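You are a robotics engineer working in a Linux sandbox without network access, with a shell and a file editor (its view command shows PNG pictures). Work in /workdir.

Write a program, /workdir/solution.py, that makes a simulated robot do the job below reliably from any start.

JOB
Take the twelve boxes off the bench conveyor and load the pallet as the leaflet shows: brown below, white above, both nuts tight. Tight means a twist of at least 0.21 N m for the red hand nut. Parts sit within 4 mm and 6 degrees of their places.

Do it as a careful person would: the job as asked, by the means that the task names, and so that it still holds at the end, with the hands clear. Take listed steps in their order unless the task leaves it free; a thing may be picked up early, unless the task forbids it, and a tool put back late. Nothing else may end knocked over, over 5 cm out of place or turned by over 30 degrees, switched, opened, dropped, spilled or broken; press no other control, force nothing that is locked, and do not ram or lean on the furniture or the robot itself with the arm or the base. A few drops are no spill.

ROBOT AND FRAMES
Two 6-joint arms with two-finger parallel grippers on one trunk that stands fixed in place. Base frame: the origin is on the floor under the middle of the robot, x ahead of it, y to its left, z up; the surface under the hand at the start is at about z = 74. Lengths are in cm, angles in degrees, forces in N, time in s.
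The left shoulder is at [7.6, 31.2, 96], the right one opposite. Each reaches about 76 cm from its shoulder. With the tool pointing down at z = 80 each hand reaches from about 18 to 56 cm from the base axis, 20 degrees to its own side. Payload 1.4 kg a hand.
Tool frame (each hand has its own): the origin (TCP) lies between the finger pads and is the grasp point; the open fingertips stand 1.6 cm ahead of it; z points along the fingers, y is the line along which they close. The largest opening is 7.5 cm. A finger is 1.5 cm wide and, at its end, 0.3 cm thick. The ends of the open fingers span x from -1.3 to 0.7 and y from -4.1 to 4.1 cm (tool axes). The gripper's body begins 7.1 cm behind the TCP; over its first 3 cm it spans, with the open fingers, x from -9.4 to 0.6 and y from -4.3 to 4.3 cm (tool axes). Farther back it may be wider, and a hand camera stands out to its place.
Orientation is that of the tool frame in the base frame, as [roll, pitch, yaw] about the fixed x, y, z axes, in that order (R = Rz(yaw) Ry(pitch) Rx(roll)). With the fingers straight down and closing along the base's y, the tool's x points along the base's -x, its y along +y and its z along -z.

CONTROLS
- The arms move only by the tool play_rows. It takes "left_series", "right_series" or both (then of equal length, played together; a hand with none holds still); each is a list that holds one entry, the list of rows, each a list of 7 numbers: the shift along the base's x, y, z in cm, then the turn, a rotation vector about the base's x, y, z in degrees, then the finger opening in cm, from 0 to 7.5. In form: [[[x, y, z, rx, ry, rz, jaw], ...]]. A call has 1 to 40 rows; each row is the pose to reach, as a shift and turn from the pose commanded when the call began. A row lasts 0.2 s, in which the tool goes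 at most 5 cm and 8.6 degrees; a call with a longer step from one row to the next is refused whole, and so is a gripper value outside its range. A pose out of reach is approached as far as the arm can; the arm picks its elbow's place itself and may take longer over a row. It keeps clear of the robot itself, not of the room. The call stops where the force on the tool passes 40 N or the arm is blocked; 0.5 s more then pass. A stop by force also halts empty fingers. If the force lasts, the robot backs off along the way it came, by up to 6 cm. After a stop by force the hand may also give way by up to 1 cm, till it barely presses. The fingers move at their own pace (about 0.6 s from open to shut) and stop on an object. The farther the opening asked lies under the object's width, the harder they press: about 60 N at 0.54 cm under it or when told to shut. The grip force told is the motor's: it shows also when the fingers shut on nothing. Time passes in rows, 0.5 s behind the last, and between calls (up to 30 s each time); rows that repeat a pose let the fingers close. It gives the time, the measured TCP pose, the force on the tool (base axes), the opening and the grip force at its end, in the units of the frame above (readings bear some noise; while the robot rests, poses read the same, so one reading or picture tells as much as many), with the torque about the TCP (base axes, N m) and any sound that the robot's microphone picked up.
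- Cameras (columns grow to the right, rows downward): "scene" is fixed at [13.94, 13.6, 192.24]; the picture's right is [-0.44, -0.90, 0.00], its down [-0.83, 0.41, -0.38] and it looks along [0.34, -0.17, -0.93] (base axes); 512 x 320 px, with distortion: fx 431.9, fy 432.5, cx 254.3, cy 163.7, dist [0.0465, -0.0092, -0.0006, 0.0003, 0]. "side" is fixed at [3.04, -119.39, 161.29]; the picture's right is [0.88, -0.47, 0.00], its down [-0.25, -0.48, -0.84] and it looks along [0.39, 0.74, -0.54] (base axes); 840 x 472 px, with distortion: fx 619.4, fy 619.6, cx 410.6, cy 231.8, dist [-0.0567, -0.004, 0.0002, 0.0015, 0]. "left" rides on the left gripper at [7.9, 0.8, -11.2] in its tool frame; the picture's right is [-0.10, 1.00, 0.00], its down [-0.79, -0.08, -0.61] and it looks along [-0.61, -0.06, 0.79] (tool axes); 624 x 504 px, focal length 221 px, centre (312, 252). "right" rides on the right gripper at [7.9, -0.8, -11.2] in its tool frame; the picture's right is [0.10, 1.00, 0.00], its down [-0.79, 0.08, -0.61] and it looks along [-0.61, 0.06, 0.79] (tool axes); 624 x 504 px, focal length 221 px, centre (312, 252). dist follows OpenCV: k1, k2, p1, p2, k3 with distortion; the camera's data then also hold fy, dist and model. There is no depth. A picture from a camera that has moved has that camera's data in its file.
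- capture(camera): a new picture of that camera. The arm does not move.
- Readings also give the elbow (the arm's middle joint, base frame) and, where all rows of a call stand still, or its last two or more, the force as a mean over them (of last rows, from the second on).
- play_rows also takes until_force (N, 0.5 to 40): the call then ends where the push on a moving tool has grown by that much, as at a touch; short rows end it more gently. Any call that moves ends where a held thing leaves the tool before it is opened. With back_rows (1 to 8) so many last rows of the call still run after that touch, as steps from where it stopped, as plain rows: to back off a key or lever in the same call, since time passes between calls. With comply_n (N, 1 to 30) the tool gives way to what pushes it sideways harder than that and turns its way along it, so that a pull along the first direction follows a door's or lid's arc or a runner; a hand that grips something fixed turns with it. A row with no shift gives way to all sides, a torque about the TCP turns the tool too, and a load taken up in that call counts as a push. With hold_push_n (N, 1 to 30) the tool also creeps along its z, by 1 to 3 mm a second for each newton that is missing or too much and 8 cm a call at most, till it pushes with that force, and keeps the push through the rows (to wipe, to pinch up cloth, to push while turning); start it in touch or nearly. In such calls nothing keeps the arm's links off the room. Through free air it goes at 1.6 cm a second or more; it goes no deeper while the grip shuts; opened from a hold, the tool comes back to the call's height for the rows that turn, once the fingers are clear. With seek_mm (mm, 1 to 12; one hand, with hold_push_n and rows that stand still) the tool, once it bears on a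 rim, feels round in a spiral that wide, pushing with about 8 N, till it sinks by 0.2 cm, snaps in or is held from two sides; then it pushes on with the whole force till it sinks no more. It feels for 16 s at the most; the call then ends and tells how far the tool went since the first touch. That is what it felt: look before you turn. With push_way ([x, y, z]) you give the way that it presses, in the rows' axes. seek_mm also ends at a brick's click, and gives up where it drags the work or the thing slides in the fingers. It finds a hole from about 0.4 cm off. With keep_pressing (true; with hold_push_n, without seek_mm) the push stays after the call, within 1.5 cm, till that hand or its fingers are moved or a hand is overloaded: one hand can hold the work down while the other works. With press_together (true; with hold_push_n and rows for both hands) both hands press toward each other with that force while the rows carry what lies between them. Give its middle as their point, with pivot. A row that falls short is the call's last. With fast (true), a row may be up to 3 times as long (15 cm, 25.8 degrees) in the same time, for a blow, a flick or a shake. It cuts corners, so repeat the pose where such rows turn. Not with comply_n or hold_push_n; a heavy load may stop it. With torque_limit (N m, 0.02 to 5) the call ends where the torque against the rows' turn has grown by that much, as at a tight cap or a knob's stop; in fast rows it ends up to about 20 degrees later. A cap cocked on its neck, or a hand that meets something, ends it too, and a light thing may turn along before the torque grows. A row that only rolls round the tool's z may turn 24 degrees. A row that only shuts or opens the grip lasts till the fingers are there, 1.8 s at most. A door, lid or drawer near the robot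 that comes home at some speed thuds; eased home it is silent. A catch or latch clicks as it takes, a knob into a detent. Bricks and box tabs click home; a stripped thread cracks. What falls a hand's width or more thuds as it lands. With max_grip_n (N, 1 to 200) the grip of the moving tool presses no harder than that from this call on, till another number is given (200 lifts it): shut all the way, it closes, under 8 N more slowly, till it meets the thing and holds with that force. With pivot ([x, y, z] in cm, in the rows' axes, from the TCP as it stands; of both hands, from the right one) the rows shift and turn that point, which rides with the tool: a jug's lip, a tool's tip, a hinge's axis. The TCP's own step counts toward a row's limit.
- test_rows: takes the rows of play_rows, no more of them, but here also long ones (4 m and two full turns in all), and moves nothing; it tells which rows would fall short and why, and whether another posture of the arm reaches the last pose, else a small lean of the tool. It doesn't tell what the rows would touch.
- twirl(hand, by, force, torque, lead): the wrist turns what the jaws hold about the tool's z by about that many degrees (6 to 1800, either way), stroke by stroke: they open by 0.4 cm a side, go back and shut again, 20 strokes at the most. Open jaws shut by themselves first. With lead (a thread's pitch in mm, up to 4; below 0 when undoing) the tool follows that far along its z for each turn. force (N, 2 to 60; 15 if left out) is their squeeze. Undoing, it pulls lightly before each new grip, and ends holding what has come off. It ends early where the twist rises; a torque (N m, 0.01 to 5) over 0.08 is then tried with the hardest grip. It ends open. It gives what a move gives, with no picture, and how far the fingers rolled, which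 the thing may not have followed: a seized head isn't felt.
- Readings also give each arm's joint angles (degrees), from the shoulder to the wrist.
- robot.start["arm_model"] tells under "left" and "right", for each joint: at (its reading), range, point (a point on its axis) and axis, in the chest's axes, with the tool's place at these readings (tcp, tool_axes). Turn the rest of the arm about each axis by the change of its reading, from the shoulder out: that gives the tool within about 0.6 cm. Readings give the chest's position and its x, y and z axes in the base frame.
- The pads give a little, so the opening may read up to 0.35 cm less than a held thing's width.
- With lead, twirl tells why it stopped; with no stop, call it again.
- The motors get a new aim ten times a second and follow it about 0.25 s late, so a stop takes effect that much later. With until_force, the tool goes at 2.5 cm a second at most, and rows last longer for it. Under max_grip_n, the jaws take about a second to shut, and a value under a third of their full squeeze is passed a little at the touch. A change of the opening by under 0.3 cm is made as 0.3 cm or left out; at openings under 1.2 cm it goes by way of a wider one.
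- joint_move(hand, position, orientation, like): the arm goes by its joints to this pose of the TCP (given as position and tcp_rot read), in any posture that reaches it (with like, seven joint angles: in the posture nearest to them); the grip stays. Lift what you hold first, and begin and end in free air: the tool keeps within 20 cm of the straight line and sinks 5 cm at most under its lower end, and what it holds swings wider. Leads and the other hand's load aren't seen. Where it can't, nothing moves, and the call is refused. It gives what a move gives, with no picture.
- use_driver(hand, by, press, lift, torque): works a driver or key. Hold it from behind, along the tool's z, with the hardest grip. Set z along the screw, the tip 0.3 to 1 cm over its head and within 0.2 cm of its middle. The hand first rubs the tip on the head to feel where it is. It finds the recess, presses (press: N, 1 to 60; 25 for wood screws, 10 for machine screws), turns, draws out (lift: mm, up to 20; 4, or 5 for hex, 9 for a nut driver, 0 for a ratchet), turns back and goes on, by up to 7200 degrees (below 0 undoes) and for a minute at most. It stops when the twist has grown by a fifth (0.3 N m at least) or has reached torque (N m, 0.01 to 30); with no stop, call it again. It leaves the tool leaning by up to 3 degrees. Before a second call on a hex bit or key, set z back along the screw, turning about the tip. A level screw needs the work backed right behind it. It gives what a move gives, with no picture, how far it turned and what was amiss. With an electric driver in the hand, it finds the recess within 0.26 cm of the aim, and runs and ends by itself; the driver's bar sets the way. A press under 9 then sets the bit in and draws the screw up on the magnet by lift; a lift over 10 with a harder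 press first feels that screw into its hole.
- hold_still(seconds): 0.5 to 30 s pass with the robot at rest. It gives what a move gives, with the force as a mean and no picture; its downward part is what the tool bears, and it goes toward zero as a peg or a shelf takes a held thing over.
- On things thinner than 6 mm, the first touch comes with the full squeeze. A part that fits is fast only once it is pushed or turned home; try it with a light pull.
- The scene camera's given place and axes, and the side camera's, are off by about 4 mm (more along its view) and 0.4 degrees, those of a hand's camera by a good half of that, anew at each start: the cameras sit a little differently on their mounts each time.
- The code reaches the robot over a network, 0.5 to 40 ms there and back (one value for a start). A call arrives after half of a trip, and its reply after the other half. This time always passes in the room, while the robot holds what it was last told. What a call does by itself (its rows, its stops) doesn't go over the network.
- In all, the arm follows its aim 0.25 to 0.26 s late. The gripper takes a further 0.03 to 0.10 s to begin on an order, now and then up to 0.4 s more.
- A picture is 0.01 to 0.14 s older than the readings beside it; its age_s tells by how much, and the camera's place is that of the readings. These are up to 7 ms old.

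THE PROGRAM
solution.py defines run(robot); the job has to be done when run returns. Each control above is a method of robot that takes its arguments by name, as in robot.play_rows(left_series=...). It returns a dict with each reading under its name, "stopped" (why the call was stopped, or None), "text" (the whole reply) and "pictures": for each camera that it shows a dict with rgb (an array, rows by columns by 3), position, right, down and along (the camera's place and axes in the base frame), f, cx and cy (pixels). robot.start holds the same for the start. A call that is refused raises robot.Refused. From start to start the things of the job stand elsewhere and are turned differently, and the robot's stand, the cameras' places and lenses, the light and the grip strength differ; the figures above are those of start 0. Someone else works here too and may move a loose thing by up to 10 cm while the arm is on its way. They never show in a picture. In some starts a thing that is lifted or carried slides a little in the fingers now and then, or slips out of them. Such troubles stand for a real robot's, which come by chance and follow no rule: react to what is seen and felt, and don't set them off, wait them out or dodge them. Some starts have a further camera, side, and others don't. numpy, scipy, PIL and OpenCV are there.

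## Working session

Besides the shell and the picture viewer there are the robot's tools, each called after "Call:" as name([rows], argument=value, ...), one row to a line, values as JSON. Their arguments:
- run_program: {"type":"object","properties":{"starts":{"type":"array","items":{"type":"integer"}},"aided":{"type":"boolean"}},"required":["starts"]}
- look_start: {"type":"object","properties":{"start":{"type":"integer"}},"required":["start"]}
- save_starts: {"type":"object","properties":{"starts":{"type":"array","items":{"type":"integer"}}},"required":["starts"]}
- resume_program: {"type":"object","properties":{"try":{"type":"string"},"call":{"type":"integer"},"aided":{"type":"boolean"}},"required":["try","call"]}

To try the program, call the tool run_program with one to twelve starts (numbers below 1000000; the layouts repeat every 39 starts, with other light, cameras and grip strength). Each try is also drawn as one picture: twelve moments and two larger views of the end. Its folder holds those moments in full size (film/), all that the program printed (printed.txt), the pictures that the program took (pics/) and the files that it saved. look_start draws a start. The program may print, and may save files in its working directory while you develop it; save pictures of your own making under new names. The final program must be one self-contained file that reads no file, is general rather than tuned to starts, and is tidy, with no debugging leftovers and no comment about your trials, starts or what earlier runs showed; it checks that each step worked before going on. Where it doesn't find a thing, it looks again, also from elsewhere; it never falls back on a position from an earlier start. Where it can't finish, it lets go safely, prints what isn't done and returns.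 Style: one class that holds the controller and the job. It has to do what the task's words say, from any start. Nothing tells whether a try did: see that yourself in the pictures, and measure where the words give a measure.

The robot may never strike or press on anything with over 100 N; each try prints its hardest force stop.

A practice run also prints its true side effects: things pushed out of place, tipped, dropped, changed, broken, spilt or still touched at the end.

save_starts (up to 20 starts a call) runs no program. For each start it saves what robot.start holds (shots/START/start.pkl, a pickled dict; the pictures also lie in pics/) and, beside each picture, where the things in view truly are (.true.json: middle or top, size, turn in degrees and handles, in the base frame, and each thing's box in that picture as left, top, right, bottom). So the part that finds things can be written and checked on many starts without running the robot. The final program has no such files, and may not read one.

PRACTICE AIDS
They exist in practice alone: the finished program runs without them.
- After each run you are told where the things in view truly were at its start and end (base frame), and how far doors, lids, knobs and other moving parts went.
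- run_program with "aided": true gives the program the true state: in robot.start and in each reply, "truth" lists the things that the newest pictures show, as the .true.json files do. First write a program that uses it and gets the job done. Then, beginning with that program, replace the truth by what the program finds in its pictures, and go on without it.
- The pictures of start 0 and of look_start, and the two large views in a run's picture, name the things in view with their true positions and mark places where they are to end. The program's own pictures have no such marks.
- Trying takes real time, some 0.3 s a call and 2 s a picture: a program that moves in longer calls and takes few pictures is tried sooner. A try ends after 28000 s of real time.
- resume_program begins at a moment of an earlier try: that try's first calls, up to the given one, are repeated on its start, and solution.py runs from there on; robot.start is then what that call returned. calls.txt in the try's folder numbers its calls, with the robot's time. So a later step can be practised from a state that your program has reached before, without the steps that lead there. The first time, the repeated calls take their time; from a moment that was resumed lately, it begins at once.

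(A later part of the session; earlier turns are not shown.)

```bash
cd /workdir/src; cat p4_model.py
```

```text
# ------------------------------------------------------------------------------------- controller

BOXES = [f"{colour} box {k}" for colour in ("brown", "white") for k in range(1, 7)]
POSTS, NUTS = [f"post {k}" for k in range(1, 5)], ["nut 1", "nut 2"]
MOVABLE = ["pallet", "plate", "lid"] + NUTS + BOXES + POSTS
# Standard deviations of a pose: shift along, and turn about, the axes of what it rests on.
FOUND = (0.6, 0.6, 0.03, 0.15, 0.15, 4)
SET_DOWN = (0.3, 0.3, 0.1, 1.5, 1.5, 3)
JOSTLED = (0.1, 0.1, 0, 0, 0, 0.4)
IN_GRIP = (0.25, 0.06, 0.25, 0.6, 2.5, 0.6)
SLID = (0.4, 0.06, 0.4, 2.5, 5, 0.5)
STRAYED = (0.8, 0.8, 0.3, 4, 4, 7)
HAULED = (1.2, 1.2, 0, 0, 0, 6)
JOINT_ERRORS = {"offset": (0.5, 0.7, 0.7, 3.5, 3, 3), "sag": (0, 0.5, 0.7, 2.5, 1.2, 0), "play": 0}

POOR, FAIR, CLEAR, GOOD = 0.22, 0.35, 0.48, 0.58    # grades of how well a part fits a picture
HOVER = 3.6    # how far above a grip the hand stops to look
DETOUR = 12    # the cost of an extra move, in the units of strain
PINCH = 0.8    # the fingers' ends hold a part about this far ahead of the TCP
TILTS = np.arange(-56, 41, 8)    # of the tool about its closing line; below 0 the camera is underneath
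FULL_GRIP = 200
GRIP_FORCE = {"brown": 30, "white": 30, "post": 40, "nut": 40, "plate": FULL_GRIP, "lid": FULL_GRIP, "pallet": 40}
SNUG, TIGHT = 0.17, 0.42    # twist of a nut that meets the lid, and of one that is done: twice what is asked
WRIST_STIFFNESS = 0.145    # N m for each degree that the hand turns less than told
EASY_REACH = 56    # a pallet whose sockets lie farther ahead is drawn up for loading
TRIM_LIMIT = np.array([5, 5, 5, 15, 15, 8])    # how far each soft joint may be aimed past its goal
# Where each hand's camera looks, as seen from the post rack: the first two to calibrate, all to search.
LOOKOUTS = {"right": [(12, -6, 3), (10, -22, 3), (4, -40, 0), (26, -42, 0), (0, 0, 3)],
            "left": [(10, 10, 6), (8, 22, 8), (26, 28, 8), (14, 44, 3)]}
CUBE_TURNS = pose(Rotation.create_group("O").as_matrix().round())


def kind_of(name):
    return name.split()[0]


def cheapest(moves):
    return min(moves, key=lambda move: move.cost)


def backed(tools, distance):
    """Tool poses drawn upward without a step along the closing line."""
    up = (0, 0, 1) - tools[..., :3, 1] * tools[..., 2, 1, None]
    return pose(p=distance * up / norm(up, axis=-1, keepdims=True)) @ tools


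def pitched(tools, angle):
    """Tool poses leant along the closing line, about the fingertips."""
    tips = tools @ shift(z=FINGER[0][0])
    turn = angle * np.cross(tools[..., :3, 1], (0, 0, 1))
    return moved(tips, np.concatenate([0 * turn, turn], -1)) @ shift(z=-FINGER[0][0])


def symmetries(kind):
    """The turns after which a part fills the same place."""
    turns = spin(z=np.arange(0, 360, {"post": 90, "nut": 15}.get(kind, 180)))
    if kind in ("post", "nut"):
        return np.vstack([turns, shift(z=SIZE[kind][2]) @ spin(x=180) @ turns])
    return turns


class PalletLoader:
    """The model of the bench, the control of the arms, and the job."""

    def __init__(self, robot):
        self.robot = robot
        self.random = np.random.default_rng(0)
        self.parts = []                     # things whose place is known
        self.parent, self.local = {}, {}    # every frame's pose in its parent frame
        self.error = {}                     # joint errors: constant, from gravity, and from play
        self.slot, self.covariance = {}, np.zeros((0, 0))
        self.joints, self.reading, self.opening = {}, {}, {}
        self.stowed = []                    # parts that have been loaded and checked
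        self.home = None                    # where the pallet was found
        self.backdrop = None                # the first scene picture, blank where loose parts stood
        self.balked = []                    # tool poses at which something went wrong
        self.misses = Counter()             # how often each part was not recognized where it was expected
        for hand in SIDE:
            self.put(hand + " base", np.eye(4), (2.5, 2.5, 1.2, 0.5, 0.9, 0.5))
            self.parent[hand] = hand + " base"
            for source, spread in JOINT_ERRORS.items():
                self.error[hand, source] = np.zeros(6)
                self.doubt((hand, source), spread)
            # Whatever the errors, in mid-workspace the fingertips lie close to where they are read.
            self.joints[hand] = np.array([-15 * SIDE[hand], 35, 85, 60, 0, 0])
            self.local[hand] = forward(hand, self.joints[hand])
            rows = solve(twist_basis(self.world(hand)), self.leverage(hand))[:3]
            linked = rows @ self.covariance
            self.covariance -= linked.T @ solve(linked @ rows.T + 0.6 ** 2 * np.eye(3), linked)
        self.take_reply(robot.start, SIDE)
        self.command, self.jaw = dict(self.reading), dict.fromkeys(SIDE, FULL_OPENING)
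        self.trim = {hand: np.zeros(6) for hand in SIDE}

    # ---- the model: frames with uncertain poses

    def world(self, name):
        return np.eye(4) if name is None else self.world(self.parent[name]) @ self.local[name]

    def put(self, name, T, spread, parent=None):
        """Take a frame to be at T from now on, fixed to its parent."""
        self.parent[name], self.local[name] = parent, inverse(self.world(parent)) @ T
        self.doubt(name, spread, afresh=True)
        if kind_of(name) in MESHES and name not in self.parts:
            self.parts.append(name)

    def forget(self, name):
        """Take a part to be missing; its last pose is kept as a hint for the search."""
        self.put(name, self.world(name), STRAYED)
        self.parts.remove(name)

    def doubt(self, name, spread, afresh=False):
        """Add to the uncertainty of a frame or of a set of joint errors."""
        if name not in self.slot:
            self.slot[name] = slice(len(self.covariance), len(self.covariance) + 6)
            self.covariance = np.pad(self.covariance, (0, 6))
        slot = self.slot[name]
        if afresh:
            self.covariance[slot] = self.covariance[:, slot] = 0
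        axes = np.kron(np.eye(2), self.local.get(name, np.eye(4))[:3, :3])
        self.covariance[slot, slot] += axes.T * np.square(spread) @ axes

    def leverage(self, name):
        """Motion of a frame about the origin per unit of each of the filter's unknowns."""
        if name is None:
            return np.zeros((6, len(self.covariance)))
        result, T = self.leverage(self.parent[name]), self.world(name)
        if name in SIDE:
            by_joint = twist_basis(pose(p=T[:3, 3])) @ jacobian(name, self.joints[name])
            result[:, self.slot[name, "offset"]] = result[:, self.slot[name, "play"]] = by_joint
            result[:, self.slot[name, "sag"]] = by_joint * gravity_load(name, self.joints[name])
        else:
            result[:, self.slot[name]] = twist_basis(T)
        return result

    def correct(self, change):
        for name, slot in self.slot.items():
            if name in self.error:
                self.error[name] = self.error[name] + change[slot]
            else:
                self.local[name] = self.local[name] @ moved(np.eye(4), change[slot])
        for hand in SIDE:
            self.local[hand] = forward(hand, self.posture(hand))

    def joint_error(self, hand, joints):
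        sag = self.error[hand, "sag"] * gravity_load(hand, joints)
        return self.error[hand, "offset"] + self.error[hand, "play"] + sag

    def posture(self, hand):
        """The true joint angles."""
        return self.joints[hand] + self.joint_error(hand, self.joints[hand])

    def take_reply(self, reply, hands_moved):
        for hand, side in SIDE.items():
            turn = Rotation.from_euler("xyz", reply[hand + "_tcp_rot"], degrees=True)
            self.reading[hand] = pose(turn.as_matrix(), reply[hand + "_position"])
            self.joints[hand] = backward(hand, self.reading[hand])
            if np.isnan(self.joints[hand]).any():
                a = reply[hand + "_joint angles"]
                self.joints[hand] = np.array([-side * a[0], a[1], a[3], a[4], side * (a[5] - 90), -side * a[6]])
            self.opening[hand] = reply[hand + "_opening"]
            if hand in hands_moved:
                slot = self.slot[hand, "play"]
                self.error[hand, "play"] = 0.8 * self.error[hand, "play"]
                self.covariance[slot] *= 0.8
                self.covariance[:, slot] *= 0.8
                self.doubt((hand, "play"), (0.09, 0.05, 0.05, 0.15, 0.15, 0.15))
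            self.local[hand] = forward(hand, self.posture(hand))

    def rides_on(self, name, frame):
        return name is not None and (name == frame or self.rides_on(self.parent[name], frame))

    def load(self, hand):
        """What the hand holds, or None."""
        return next((name for name in self.parts if self.parent[name] == hand), None)

    def solids(self, without=(), extra=()):
        """Blocks to keep clear of, as clearance takes them; extra is a list of (kind, pose)."""
        things = [(kind_of(name), self.world(name)) for name in self.parts
                  if not any(self.rides_on(name, other) for other in without)]
        blocks = []
        for kind, T in things + [("trunk", np.eye(4))] + list(extra):
            into = inverse(T).astype(np.float32)
            for x, y, a, b, low, high in SOLIDS[kind]:
                middle, size = np.float32([[x, y, (low + high) / 2], [a, b, high - low]])[..., None]
                blocks.append((into[:3, :3], into[:3, 3:] - middle, size / 2))
        return blocks

    def ground(self, places, without=()):
        """Height of the uppermost broad surface at each place (x, y)."""
        height = np.full(len(places), BENCH_TOP)
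        for name in self.parts:
            T = self.world(name)
            if kind_of(name) not in ("leaflet", "nut", "post") and T[2, 2] > 0.98 and not any(self.rides_on(name, n) for n in (*without, *SIDE)):
                _, _, a, b, _, top = SOLIDS[kind_of(name)][0]
                over = (np.abs((places - T[:2, 3]) @ T[:2, :2]) < (a / 2, b / 2)).all(1)
                height[over] = np.maximum(height[over], T[2, 3] + top)
        return height

    # ---- seeing

    def snap(self, camera):
        """A new picture, undistorted, with a mask of where the robot is not in the way."""
        picture = self.robot.capture(camera=camera)["pictures"][camera]
        focal = np.array([picture["f"], picture.get("fy", picture["f"])])
        centre = np.array([picture["cx"], picture["cy"]]) - 0.5
        rgb = np.asarray(picture["rgb"], np.uint8)
        if np.any(picture.get("dist", 0)):
            matrix = np.vstack([np.c_[np.diag(focal), centre], (0, 0, 1)])
            rgb = cv2.undistort(rgb, matrix, np.array(picture["dist"], float))
        frame = camera + " camera"
        if frame not in self.local:
            u, _, v = np.linalg.svd(np.c_[picture["right"], picture["down"], picture["along"]])
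            spread, parent = ((0.2, 0.3), camera) if camera in SIDE else ((0.6, 0.4), None)
            self.put(frame, pose(u @ v, picture["position"]), np.repeat(spread, 3), parent)
        if camera in SIDE:
            rgb = rgb[:int(centre[1] + 0.36 * focal[1]) // 2 * 2]    # below this is the gripper's body
        view = Record(frame=frame, eye=self.world(frame), rgb=neutralized(rgb), focal=focal, centre=centre)
        view.clear = self.robot_mask(view) == 0
        drawing = self.draw(view)
        ids = drawing.ids[::2, ::2] * view.clear
        if ids.any():    # the exposure varies: make the picture as bright as the model
            view.rgb *= np.median(drawing.colours.sum(1)[ids[ids > 0]] / (view.rgb[ids > 0].sum(1) + 1))
        return view

    def robot_mask(self, view):
        mask = np.zeros(view.rgb.shape[:2], np.uint8)
        for hand in SIDE:
            T, half = self.world(hand), self.opening[hand] / 2
            if self.parent[view.frame] == hand:
                hulls = [[(x, side * y, z) for z, back, t in FINGER for x in (back, 0.78) for y in (half, half + t)]
                         for side in (-1, 1)]
                hulls = [hull[k:k + 8] for hull in hulls for k in range(0, len(hull) - 4, 4)]
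                for hull in hulls + [rectangle(-4.3, 0, 10.2, 2 * half + 4.8, -5.9)]:
                    pixels = project(view, carry(T, np.array(hull))).astype(np.int32)
                    cv2.fillConvexPoly(mask, cv2.convexHull(pixels), 1)
            else:
                middles, radii = self.arm_spheres(hand, self.posture(hand), self.opening[hand])
                depths = carry(inverse(view.eye), middles)[:, 2]
                for pixel, radius, depth in zip(project(view, middles).astype(int).tolist(), radii, depths):
                    if depth > 5:
                        cv2.circle(mask, pixel, int((radius + 0.7) / depth * view.focal[0]), 1, -1)
        return cv2.dilate(mask, np.ones((11, 11)), borderValue=1)

    def draw(self, view):
        view.eye = self.world(view.frame)
        meshes = MESHES if self.parent[view.frame] in SIDE else FAR_MESHES
        return render(view, [(meshes[kind_of(name)], self.world(name)) for name in self.parts])

    def align(self, view):
        """Where a camera's direction is very uncertain, get it roughly right from the picture as a whole."""
        basis = twist_basis(self.world(view.frame))
        rows = solve(basis, self.leverage(view.frame))
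        spread = rows @ self.covariance @ rows.T
        if np.trace(spread[3:, 3:]) > 2 ** 2:
            drawing = self.draw(view)
            edges = edge_points(view, drawing)
            if len(edges.uv) > 100:
                motion = align_pictures(view, paint(view, drawing, 200), edges, spread, self.random)
                matrix = basis.T @ edges.slope.T @ edges.slope @ basis / (len(edges.uv) * 1.5 ** 2)
                gain = self.covariance @ rows.T @ solve(np.eye(6) + matrix @ spread, matrix)
                self.correct(gain @ motion)
                self.covariance = self.covariance - gain @ rows @ self.covariance

    def track(self, view):
        """Correct the model by a picture. Tells how well each part in view fits where the model has it."""
        self.align(view)
        prior, change = self.covariance, np.zeros(len(self.covariance))
        for reach in (12, 5, 3):
            drawing = self.draw(view)
            edges, drawn = edge_points(view, drawing), paint(view, drawing, 10 + 4 * reach)
            count = np.bincount(edges.owner, minlength=len(self.parts))
            step, covariance, verdicts, view.support = -change, prior, {}, 0
            view.fit = {}  # DEV
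            if count.sum() == 0:
                break
            match_edges(view, drawn, edges, reach)
            for number in sorted(np.flatnonzero(count >= 6), key=lambda k: (self.parts[k] == "conveyor", -count[k])):
                name, own, surfaces = self.parts[number], edges.owner == number, drawing.owner == number
                if name in ("bench", "leaflet"):
                    continue
                basis = twist_basis(self.world(name))
                rows = solve(basis, self.leverage(name) - self.leverage(view.frame))
                looseness = np.repeat((0.15, 0.4) if name == "conveyor" else (0.025, 0.12), 3)
                expected, spread = rows @ step, rows @ covariance @ rows.T + np.diag(looseness ** 2)
                matrix, evidence, agreement = fit_motion(edges.slope[own] @ basis, edges.shifts[own],
                                                         edges.merit[own], expected, spread, reach, self.random)
                telling = ((edges.contrast[own] / 12) ** 2).clip(0.3 * (edges.beyond[own] != number), 1)
                outline = np.average(agreement, weights=telling)
                if reach > 3 or name == "conveyor":
                    outline *= 1.5
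                elif self.parent[view.frame] in SIDE:
                    outline = weakest_agreement(agreement, edges.normal[own] * telling[:, None] ** 0.5)
                colour = np.average([1, *drawing.likeness[surfaces]], weights=[8, *drawing.area[surfaces]])
                view.fit[name] = (count[number], outline, colour, edges.uv[own], agreement)  # DEV
                view.support += (agreement - 0.5).sum()
                fit = outline * (colour > 0.35 or name in ("rack", "pallet") or self.parent[name] is not None)
                if not 0 < fit < FAIR or count[number] >= 25 or agreement.mean() < 0.1:
                    verdicts[name] = fit
                if fit > FAIR:
                    gain = covariance @ rows.T @ np.linalg.inv(np.eye(6) + matrix @ spread)
                    step = step + gain @ (evidence - matrix @ expected)
                    covariance = covariance - gain @ matrix @ rows @ covariance
            self.correct(step)
            change += step
        self.covariance = (covariance + covariance.T) / 2
        load = [name for name in verdicts if self.rides_on(name, "pallet")]
        if load:    # little shows of a loaded pallet, so it is judged together with its load
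            verdicts["pallet"] = np.average([verdicts[name] for name in load],
                                            weights=[count[self.parts.index(name)] for name in load])
        return verdicts

    def scattered(self, name, region, attitudes=np.eye(4)[None], count=30000):
        """Random poses in which a part would rest in a region, given as (pose, length, width)."""
        frame, length, width = region
        x, y, yaw = self.random.uniform(-0.5, 0.5, (3, count)) * np.c_[[length, width, 360]]
        size = np.array(SIZE.get(kind_of(name), (0, 0, 0)))
        middles = pose(p=carry(frame, vector(x, y, 0))) @ spin(z=yaw) @ self.random.choice(attitudes, count)
        supports = carry(middles, self.random.uniform(-0.4, 0.4, (count, 1, 3)) * size)[:, 0]
        without = [name] if name in self.local else MOVABLE    # at first no part lies on another
        middles[:, 2, 3] = self.ground(supports[:, :2], without) + np.abs(middles[:, 2, :3]) @ size / 2
        return middles @ shift(z=-size[2] / 2)

    def search_maps(self, view, name, paint_name):
        """What resemblance needs of a picture. Like parts, and what has not changed, hardly count."""
        colour = np.array(PAINTS[paint_name])
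        others = [other for other in self.parts if not self.rides_on(other, name)]
        view.eye = self.world(view.frame)
        drawing = render(view, [(MESHES[kind_of(other)], self.world(other)) for other in others])
        twins = [number for number, other in enumerate(others) if kind_of(other) == kind_of(name)]
        fresh = view.clear & ~np.isin(drawing.owner, twins)[drawing.ids[::2, ::2]]
        lit, shaded = (likeness(view.rgb, k * colour, GLARE.get(paint_name, 0)) for k in (1, SHADE))
        if self.parent[view.frame] is None:
            lit *= (view.rgb.sum(2) / colour.sum()).clip(0, 1) ** (2 * (paint_name == "white"))
            if self.backdrop is not None:
                same = norm(cv2.GaussianBlur(view.rgb - self.backdrop, (0, 0), 1.2), axis=2) < 22
                fresh &= cv2.erode(same.astype(np.uint8), np.ones((9, 9))) == 0
        colours = np.where(fresh[..., None], np.dstack([lit, shaded]), 0.2)
        colours = np.pad(colours[1:-1, 1:-1], ((1, 1), (1, 1), (0, 0)))
        slopes = gradients(view.rgb, 0.8) * view.clear[..., None]
        return [np.ascontiguousarray(layers, np.float32) for layers in (colours, *np.dsplit(slopes, 2))]

    def candidates(self, view, name, poses, spread):
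        """The few poses that fit a part best to a picture, found by varying the given ones."""
        faces, size = body(kind_of(name)), np.array(SIZE.get(kind_of(name), (0, 0, 0)))
        maps, solids = self.search_maps(view, name, faces[0][1]), self.solids([name, "bench"])
        middle, core = np.vstack([faces[0][0], faces[1][0]]).mean(0), max(size.min() / 2 - 0.8, 0)
        lively = cv2.GaussianBlur(norm(np.dstack(maps[1:]), axis=2), (0, 0), 8) ** 0.3
        promise = sample(cv2.blur(maps[0].max(2), (5, 5)) * lively, project(view, carry(poses, middle[None])))[:, 0]
        poses = poses[np.argsort(-promise * self.random.uniform(0.4, 1, len(poses)))[:6000]]
        for stride in (2, 1.4, 1, 0.5) * (3 if spread == STRAYED else 1) + (0.25, 0):
            centred = poses @ pose(p=middle)
            scores = resemblance(view, faces[:2] if name in NUTS else faces, poses, *maps)
            scores *= clearance(centred[:, None, :3, 3], core, solids) > 0
            # Keep the best of each neighbourhood, so that one spot does not crowd out the others.
            order, marks = np.argsort(-scores), np.c_[centred[:, :3, 3], np.abs(poses[:, :3, :3]) @ size / 2]
            best = order[np.sort(np.unique(marks[order] // 1.5, axis=0, return_index=True)[1])[:20]]
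            steps = stride * np.array(spread) * self.random.normal(size=(50, len(best), 6))
            poses = np.vstack([poses[best], *(moved(centred[best], steps) @ pose(p=-middle))])
        view.scores = scores[best[:3]]  # DEV
        apart = norm(marks[best, None] - marks[best], axis=2) > 1
        worthy = scores[best] > max(0.22, 0.75 * scores.max())
        return [poses[k] for k in range(len(best)) if worthy[k] and apart[k, :k].all()][:4]

    def remembered(self):
        return [part.copy() for part in (self.parts, self.parent, self.local, self.error, self.slot, self.covariance)]

    def recall(self, memory):
        self.parts, self.parent, self.local, self.error, self.slot, self.covariance = [part.copy() for part in memory]

    def best_fit(self, view, name, poses, spread, parent=None, least=FAIR):
        """Try a part in several poses, and enter it where it fits a picture best. Tells how well."""
        before = self.remembered()
        best = Record(support=-np.inf, fit=0, memory=before)
        for T in poses:
            self.put(name, T, spread, parent)
            if name in BOXES and not parent:
                self.doubt(name, (0, 0, 0.08, 1, 1, 0))    # it may sit on a rail
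            if name == "rack":
                for fixture, place in FURNITURE.items():
                    self.put(fixture, T @ shift(*place), (0.2, 0.2, 0.02, 0.05, 0.05, 0.2), name)
                for post, slot in zip(POSTS, RACK_SLOTS):
                    self.put(post, T @ shift(*slot, 0.45), (0.04, 0.04, 0.04, 0.5, 0.5, 2), name)
            verdicts = self.track(view)
            if self.parent[view.frame] is None:    # from afar a nut or a post shows too few edges to judge by
                verdicts = dict.fromkeys(NUTS + POSTS, GOOD) | verdicts
            fit = min(verdicts.get(part, 0) for part in [name] + POSTS * (name == "rack"))
            if fit > least and view.support > best.support:
                best = Record(support=view.support, fit=fit, memory=self.remembered())
            self.recall(before)
            if best.fit >= GOOD and T[2, 2] > 0.7:
                break
        self.recall(best.memory)
        return best.fit

    def search(self, view, name):
        """Search a picture for a part, and enter it in the model if it is there. Tells how well it fits."""
        bench = self.world("bench"), *BENCH_SIZE
        if name not in self.local:
            region = (self.world("conveyor"), *BELT_SIZE) if name in BOXES else bench
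            poses = self.scattered(name, (shift(40), 70, 140) if name == "rack" else region)
            poses = [T @ spin(z=180 * (T[0, 0] < 0)) for T in self.candidates(view, name, poses, FOUND)]
            return self.best_fit(view, name, poses, FOUND)
        # It has been seen before: it may have been shifted, or have fallen on a side, or lean on something.
        fit, last = 0, self.world(name)
        nearby, falls = (pose(p=last[:3, 3]), 24, 24), 3 if name in BOXES + POSTS else 1
        lying = spin(x=[0, 90, 0], y=[0, 0, 90])[:falls]
        leaning = spin(*self.random.normal(0, 7 * falls, (2, 300, 1))) @ lying
        rounds = [(nearby, pose(levelled(last)[None, :3, :3]), FOUND),
                  (nearby if name in self.parts else bench, lying, FOUND), (nearby, leaning.reshape(-1, 4, 4), STRAYED)]
        for region, attitudes, spread in rounds:
            poses = [self.world(name)] * (name in self.parts or name == "pallet")
            for T in self.candidates(view, name, self.scattered(name, region, attitudes), spread):
                poses.append(nearest(T @ symmetries(kind_of(name)), last))
                if name in BOXES and T[2, 2] < 0.7:    # only tape and label tell its top from its bottom
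                    poses.append(T @ shift(z=BOX[2]) @ spin(x=180))
            fit = self.best_fit(view, name, poses, spread) or fit
            say('    round', name, len(poses), view.scores, fit, self.world(name)[:3, 2:].T.ravel())  # DEV
            if fit >= GOOD:
                break
        return fit
```

```bash
cd /workdir/src; cat p5_move.py p6_plan.py
```

```text
    # ---- moving

    def reach_for(self, hand, tools):
        """True joint angles for true tool poses, and the strain of those postures."""
        joints = backward(hand, inverse(self.world(hand + " base")) @ tools)
        return joints, np.maximum(strain(joints), strain(joints - self.error[hand, "offset"]))

    def nearly(self, hand, tool):
        """The posture for a tool pose; if need be, with the tool leant a little about the fingertips."""
        for lean in range(13):
            x, y = lean * circle(0, 0, 1, 0)[:12 if lean else 1, :2].T
            tips = moved(tool @ shift(z=FINGER[0][0]), np.c_[np.zeros((len(x), 3)), x, y, 0 * x])
            joints, effort = self.reach_for(hand, tips @ shift(z=-FINGER[0][0]))
            if np.isfinite(effort.min()):
                return joints[effort.argmin()]
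        raise RuntimeError(f"a pose is out of the {hand} arm's reach")

    def tool_at(self, hand, joints):
        return self.world(hand + " base") @ forward(hand, joints)

    def arm_spheres(self, hand, joints, opening):
        base, spheres = self.world(hand + " base"), gripper_spheres(hand, opening)
        tool, links = arm_links(hand, joints)
        middles = np.concatenate([carry(base @ tool, spheres[:, :3]), carry(base, links)], -2)
        return middles, np.r_[spheres[:, 3], np.full(links.shape[-2], 5)]

    def gaps(self, hand, joints, opening, solids):
        """Clearance of the arm, and of what it holds, in each posture."""
        gaps, name = clearance(*self.arm_spheres(hand, joints, opening), solids), self.load(hand)
        if name:
            hull = carry(self.tool_at(hand, joints) @ self.local[name], hull_points(kind_of(name)))
            gaps = np.minimum(gaps, clearance(hull, 0, solids))
        return gaps

    def route(self, hand, goal, opening):
        """Postures on a short and roomy way to a tool pose, and the clearance at each."""
        def length(a, b):
            return norm((a - b) * (0.9, 0.8, 0.6, 0.4, 0.3, 0.22), axis=-1)

        def toll(gap):
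            return 1 + 60 * np.exp(-gap.clip(-2) / 0.7)

        solids = self.solids(without=[hand])
        ends = np.array([self.posture(hand), self.nearly(hand, goal)])
        for count in (40, 200):
            # Waypoints: above each end, and with the arm raised somewhere between them.
            rise = self.random.uniform(1.3, 4.2, (count, 1, 1)) ** 2
            away = rise * self.random.normal((0, 0, 1), (0.3, 0.3, 0), (count, 2, 3))
            away[:3] = vector(0, 0, [[3], [7], [12]])
            above, _ = self.reach_for(hand, pose(p=away) @ self.tool_at(hand, ends))
            between = ends[0] + self.random.uniform(-0.2, 1.2, (count, 1)).clip(0, 1) * (ends[1] - ends[0])
            between += self.random.uniform((-6, -40, -20, -20, -8, -8), (6, 0, 25, 10, 8, 8), (count, 6))
            nodes = np.vstack([above.reshape(-1, 6), between])
            nodes = np.vstack([ends, nodes[np.isfinite(strain(nodes - self.error[hand, "offset"]))]])
            room = self.gaps(hand, nodes, opening, solids)
            tolls, stretches = toll(room), {}
            cost = length(nodes[:, None], nodes) * (1.2 + (tolls[:, None] + tolls) / 6) + tolls[:, None] + tolls
            cost[0, 1] = 1e-3
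            while True:    # stretches are only examined once they lie on the cheapest way
                previous, way = dijkstra(cost, indices=0, return_predecessors=True)[1], [1]
                while way[0]:
                    way.insert(0, previous[way[0]])
                legs = list(zip(way, way[1:]))
                if all(leg in stretches for leg in legs):
                    break
                for a, b in set(legs) - set(stretches):
                    path = np.linspace(nodes[a], nodes[b], int(length(nodes[a], nodes[b]) / 1.3) + 3)
                    stretches[a, b] = np.c_[path, self.gaps(hand, path, opening, solids)][1:]
                    cost[a, b] = 4 + length(nodes[a], nodes[b]) * toll(stretches[a, b][:, 6]).mean()
            path = np.vstack([np.r_[ends[0], room[0]]] + [stretches[leg] for leg in legs])
            if path[:, 6].min() > min(room[0], room[1], 0.8) - 0.3:
                return path[:, :6], path[:, 6]
        raise RuntimeError(f"the {hand} arm has no clear way")

    def play(self, hand, postures, jaw=None, hold=0, **options):
        """Take the arm through true postures, a row each, allowing for joint errors and friction."""
        if jaw is not None:
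            self.jaw[hand] = min(jaw, FULL_OPENING)
        postures = np.reshape(postures, (-1, 6))
        lead = FRICTION_LAG * np.tanh(np.diff(postures, axis=0, prepend=[self.posture(hand)]) / 0.2)
        rows = [self.command[hand]]
        for aim in forward(hand, postures - self.joint_error(hand, postures) + self.trim[hand] + lead):
            step = difference(rows[-1], aim)
            count = int(max(norm(step[:3]) / 4.9, norm(step[3:]) / 8.4)) + 1
            rows += list(moved(rows[-1], np.linspace(0, step, count + 1)[1:]))
        rows = np.array(rows[1:] + rows[-1:] * hold)
        for chunk in np.array_split(rows, (len(rows) + 39) // 40):
            series = np.c_[difference(self.command[hand], chunk), np.full(len(chunk), self.jaw[hand])]
            reply = self.robot.play_rows(**{hand + "_series": [series.tolist()]}, **options)
            self.take_reply(reply, [hand])
            stopped = reply["stopped"] or "out of reach" * ("out of reach" in reply["text"])
            self.command[hand] = self.reading[hand] if stopped else chunk[-1]
            if stopped:
                raise RuntimeError(f"the {hand} arm was stopped: {stopped}")
            if self.load(hand) and self.opening[hand] < EMPTY:
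                raise RuntimeError(f"{self.load(hand)} has slipped out")
        return reply

    def retrim(self, hand, wanted):
        """Learn from where the free arm has come to rest; small misses are mostly chance."""
        miss = (wanted - self.posture(hand)).clip(-3, 3)
        trim = self.trim[hand] + miss * (0.3 + 0.6 * np.abs(miss).clip(0, 1))
        self.trim[hand] = trim.clip(-TRIM_LIMIT, TRIM_LIMIT)

    def travel(self, hand, goal, jaw=None):
        """Go to a tool pose round whatever is in the way; slowly where there is little room."""
        path, gaps = self.route(hand, goal, max(self.opening[hand], jaw or 0))
        tools = forward(hand, path)
        steps = difference(tools[:-1], tools[1:])
        steps = np.maximum(norm(steps[:, :3], axis=1), 0.56 * norm(steps[:, 3:], axis=1)) + 1e-6
        done = np.cumsum(steps) - steps / 2
        speed = np.minimum((1 + 0.8 * gaps[1:]).clip(1, 4.5), np.sqrt(0.5 + 2.5 * np.minimum(done, steps.sum() - done)))
        clock = np.r_[0, np.cumsum(steps / speed)]
        ticks = np.linspace(0, clock[-1], int(clock[-1]) + 2)[1:]
        self.play(hand, np.column_stack([np.interp(ticks, clock, joint) for joint in path.T]), jaw, hold=1)
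        self.retrim(hand, path[-1])

    def glide(self, hand, *goals, pace=1.0, free=True, **options):
        """Go through tool poses in straight lines, pace cm a row; free means that nothing is touched."""
        tools = [self.world(hand)]
        for goal in goals:
            step = difference(tools[-1], goal)
            count = int(max(norm(step[:3]), 0.2 * norm(step[3:])) / pace) + 1
            tools += list(moved(tools[-1], np.linspace(0, step, count + 1)[1:]))
        path = [self.nearly(hand, tool) for tool in tools[1:]]
        reply = self.play(hand, path, **options)
        if free:
            self.retrim(hand, path[-1])
        return reply

    def settle(self, hand, goal, tolerance, pace=1.0):
        """Glide to a tool pose and correct until the hand is that close to it."""
        for _ in range(5):
            self.glide(hand, goal, pace=pace)
            if norm(difference(self.world(hand), goal)[:3] * (1, 1, 0.6)) < tolerance:
                break

    def parked(self, hand):
        return np.abs(self.posture(hand) - REST[hand]).max() < 10

    def park(self, hand):
        """Put an arm beside the trunk. A move by joints makes its commanded pose known again."""
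        if not self.parked(hand):
            self.travel(hand, self.tool_at(hand, REST[hand]))
            angles = Rotation.from_matrix(self.command[hand][:3, :3]).as_euler("xyz", degrees=True)
            self.take_reply(self.robot.joint_move(hand=hand, position=self.command[hand][:3, 3].tolist(),
                                                  orientation=angles.tolist()), [hand])
            self.trim[hand] = np.zeros(6)

    def peer_at(self, hand, point):
        """Bring a hand's camera over a point, from a side that the arm finds easy, and take a picture."""
        self.park(OTHER[hand])
        aside, slant, distance = self.random.uniform((-70, 20, 25), (70, 60, 40), (600, 3)).T
        eyes = pose(p=point) @ spin(z=heading(point - SHOULDER[hand]) + aside) @ spin(y=-slant) @ shift(z=distance)
        tools = eyes @ spin(y=CAMERA_SLANT) @ DOWN @ pose(p=-CAMERA_PLACE)
        joints, cost = self.reach_for(hand, tools)
        usable = np.flatnonzero(np.isfinite(cost))
        if len(usable):
            usable = usable[self.gaps(hand, joints[usable], FULL_OPENING, self.solids(without=[hand])) > 4]
        if not len(usable):
            raise RuntimeError(f"the {hand} camera cannot be brought there")
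        self.travel(hand, tools[usable[(cost + slant / 15 + distance / 4)[usable].argmin()]], FULL_OPENING)
        return self.look(hand)

    # ---- planning grips

    def grips(self, name, T):
        """Ways to grip a part in the pose T: tool poses in its frame, with their widths and costs."""
        kind, options = kind_of(name), {}
        size = np.array(HANDLE.get(kind, SIZE[kind]))
        floor = SOLIDS[kind][0][5] if kind in HANDLE else 0
        upright = (T @ CUBE_TURNS)[:, 2, 2]
        for frame in CUBE_TURNS[upright > upright.max() - 1e-6]:
            length, width, height = size @ np.abs(frame[:3, :3])
            if width > (2 if kind in HANDLE else 6):
                continue
            for yaw, along, tilt, depth in product(range(0, 90, 15 if kind == "nut" else 90),
                                                   (0, -1.2, 1.2, -2.4, 2.4, -3.5, 3.5), TILTS, (0.9, 1.7)):
                lowest = floor + 0.3 + 0.82 * np.cos(np.radians(tilt)) + 0.78 * abs(np.sin(np.radians(tilt)))
                level = max(height - depth, lowest)
                if abs(along) <= max(0, length / 2 - 1.5):
                    cost = (tilt / 25) ** 2 + (along / (0.8 if kind in HANDLE else 1.8)) ** 2 + 3 * (1.7 - depth)
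                    options[frame.tobytes(), yaw, along, tilt, level] = (
                        frame, yaw, along, level - height / 2, tilt, width, cost)
        frame, yaw, along, level, tilt, width, cost = map(np.array, zip(*options.values()))
        pinch = shift(z=size[2] / 2) @ frame @ spin(z=yaw) @ shift(along, 0, level)
        return Record(tools=pinch @ spin(y=tilt) @ DOWN @ shift(z=-PINCH), width=width, cost=cost)

    def stances(self, hand, tools, raised, width, solids):
        """Cost of working at each tool pose, coming from the raised one, and the best opening there."""
        joints, effort = self.reach_for(hand, np.stack([tools, raised]))
        cost, opening = np.full(len(tools), np.inf), np.zeros(len(tools))
        for size, slack in product(np.unique(width), (0.6, 1.3, 2.2)):
            k = np.flatnonzero(np.isfinite(effort.sum(0)) & (width == size))
            if len(k) and size + slack <= FULL_OPENING:
                gap = clearance(*self.arm_spheres(hand, joints[:, k], size + slack), solids).min(0)
                total = effort[:, k].mean(0) + 12 * np.exp(-gap / 0.3) + 8 * np.exp(-slack / 0.6)
                better = (total < cost[k]) & (gap > 0)
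                cost[k[better]], opening[k[better]] = total[better], size + slack
        for T in self.balked:
            cost += 4 * (norm((tools - T)[:, :3] * (2.5, 2.5, 2.5, 0.15), axis=(1, 2)) < 1)
        return cost, opening

    def pick_costs(self, hand, name, grips, T, without=()):
        """For each grip: the cost of taking the part from the pose T, and the best pitch and opening.

        A pitched tool reaches farther; the part rights itself between the fingers as they close.
        """
        kind, rows = kind_of(name), []
        solids = self.solids([name, *without], [(kind, T)] if kind in HANDLE else [])
        for pitch in (0, -7, 7, -14, 14, -20, 20, -26, 26, -32, 32)[:11 if name in BOXES or kind in HANDLE else 3]:
            raise_by = 1.6 * abs(np.radians(pitch)) * (kind in HANDLE)
            tools = shift(z=raise_by) @ pitched(T @ grips.tools, pitch)
            width = grips.width + abs(np.radians(pitch)) * (2.5 if kind in HANDLE else 3.7)
            cost, opening = self.stances(hand, tools, backed(tools, HOVER), width, solids)
            rows.append((cost + (pitch / 7) ** 2 + 2 * (pitch != 0), opening, inverse(T) @ tools))
        cost, opening, approach = map(np.array, zip(*rows))
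        best = cost.argmin(0), np.arange(cost.shape[1])
        return cost[best] + grips.cost, approach[best], opening[best]

    def place_costs(self, hand, name, grips, seat):
        """For each grip: the cost of putting the part in a seat, and the best turn of it and opening."""
        turns, extra = symmetries(kind_of(name)), 0
        if name in BOXES:    # it may go in leaning a little, lower edge first
            lean = np.repeat((0, -4, 4, -8, 8, -12, 12), len(turns))
            turns = shift(z=np.radians(np.abs(lean)) * BOX[1] / 2) @ spin(x=lean) @ np.tile(turns, (7, 1, 1))
            extra = (np.abs(lean) + (lean / 3) ** 2)[:, None]
        T, solids = self.world(seat.parent) @ seat.local, self.solids([name])
        tools = (T @ turns[:, None] @ grips.tools).reshape(-1, 4, 4)
        raised = shift(z=0 if self.parent[name] == hand else seat.entry + 1.5) @ tools
        cost, opening = self.stances(hand, tools, raised, np.tile(grips.width, len(turns)), solids)
        if name in POSTS:    # it is better if the camera sees the foot go in
            sight = np.linspace(T[:3, 3] + (0, 0, seat.entry + 1), carry(tools, CAMERA_PLACE[None])[:, 0], 12, axis=1)
            cost += 4 * (clearance(sight, 0, solids) < 0.2)
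        cost = cost.reshape(len(turns), -1) + extra
        best = cost.argmin(0), np.arange(cost.shape[1])
        return cost[best], turns[best[0]], opening.reshape(cost.shape)[best]

    def best_move(self, name, seat, T=None, without=()):
        """The easiest way for one hand to take a part (from the pose T, if given) to a seat."""
        T = self.world(name) if T is None else T
        grips, moves = self.grips(name, T), []
        for hand in SIDE:
            cost, approach, opening = self.pick_costs(hand, name, grips, T, without)
            k = np.flatnonzero(np.isfinite(cost))
            if seat and len(k):
                cost[k] += self.place_costs(hand, name, Record(tools=grips.tools[k], width=grips.width[k]), seat)[0]
            k = cost.argmin()
            moves.append(Record(cost=cost[k], hand=hand, name=name, seat=seat, grip=grips.tools[k],
                                width=grips.width[k], approach=approach[k], opening=opening[k]))
        return min(moves, key=lambda move: move.cost)

    def free_spots(self, name, attitude, keep_clear=()):
        """Poses on the bench or the belt where a part could be set down, with the same side up as in attitude."""
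        hull, attitude = hull_points(kind_of(name)), pose(levelled(attitude)[:3, :3])
        attitude = spin(z=-heading(attitude[:3, int(abs(attitude[2, 0]) > 0.5)])) @ attitude
        points = carry(attitude, hull)
        attitude = shift(*-points.mean(0)[:2], -points[:, 2].min()) @ attitude
        x, y, yaw = self.random.uniform(-0.5, 0.5, (3, 4000)) * np.c_[[*BENCH_SIZE, 360]]
        lanes = shift(*np.meshgrid(np.arange(-16.5, 10, 1.5), (-6.1, 6.1)), BELT).reshape(-1, 4, 4) @ spin(z=90)
        spots = np.vstack([self.world("bench") @ shift(x, y) @ spin(z=yaw), self.world("conveyor") @ lanes]) @ attitude
        points = carry(spots, hull)
        on_bench = (np.abs(carry(inverse(self.world("bench")), points)[..., :2]) < np.array(BENCH_SIZE) / 2 - 1.5)
        spots, points = spots[on_bench.all((1, 2))], points[on_bench.all((1, 2))]
        free = clearance(points + (0, 0, 1.2), 0, self.solids([name])) > 0.8
        return spots[free & (clearance(points, 0, self.solids([name, "bench", "conveyor"], keep_clear)) > 1.5)]

    def move_aside(self, name, seat=None, keep_clear=(), attitude=None):
        """The easiest move of a part to a free spot, from which it can go on to the seat."""
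        T = self.world(name)
        attitude = T if attitude is None else attitude
        first, second = self.grips(name, T), self.grips(name, attitude)
        spots, coming, going = self.free_spots(name, attitude, keep_clear), [], []
        for hand in SIDE:
            come, go = (self.reach_for(hand, shift(z=HOVER) @ spots[:, None] @ g.tools)[1] for g in (first, second))
            coming.append((come + self.pick_costs(hand, name, first, T)[0]).min(1))
            going.append((go + second.cost + (self.place_costs(hand, name, second, seat)[0] if seat else 0)).min(1))
        bound, best = np.min(coming, 0) + np.min(going, 0), Record(cost=np.inf)
        for _ in range(12):
            if bound.min(initial=np.inf) + 2 >= best.cost:
                break
            spot = spots[bound.argmin()]
            move = self.best_move(name, Record(parent=None, local=spot, entry=0))
            if move.cost < best.cost:
                move.cost += self.best_move(name, seat, spot).cost
                best = cheapest([best, move])
            bound[norm(spots[:, :3, 3] - spot[:3, 3], axis=1) < 1.4] = np.inf
        return best

    def halfway(self, name, seat):
        """The best first of several moves to a seat. A box that lies on its side is first stood on an end."""
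        T, stages, moves = self.world(name), [(np.eye(4), seat, 1)], []
        if (T @ symmetries(kind_of(name)))[:, 2, 2].max() < 0.7:
            stages.append((T, None, 5))
            if name in BOXES and abs(T[2, 0]) < 0.7:
                stages += [(spin(y=turn), None, 3) for turn in (-90, 90)]
        for attitude, goal, detours in stages:
            moves.append(self.move_aside(name, goal, attitude=attitude))
            moves[-1].cost += detours * DETOUR
        return cheapest(moves)

    def next_move(self, names, seat):
        """What to do next to get one of these parts into a seat: go there, go halfway, or make room."""
        best = cheapest([self.best_move(name, seat) for name in names])
        if best.cost < DETOUR + 10:
            return best
        pick = cheapest([self.best_move(name, None) for name in names])
        if pick.cost + DETOUR < best.cost:
            best = cheapest([best, self.halfway(pick.name, seat)])
        loose = [other for other in self.parts if other in BOXES + POSTS + NUTS and self.parent[other] is None]
        for name, other in product(names, loose):
            T = self.world(name)
            if other != name and pick.cost > DETOUR and norm(self.world(other)[:3, 3] - T[:3, 3]) < 14:
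                if self.best_move(name, None, without=[other]).cost + DETOUR / 2 < pick.cost:
                    around = [(kind_of(name), shift(x) @ T) for x in (-9, -6, -3, 0)]
                    clearing = self.move_aside(other, keep_clear=around)
                    if np.isfinite(clearing.cost):
                        return clearing
        if np.isinf(best.cost):
            raise RuntimeError(f"no arm can bring {names[0]} to its place")
        return best
```

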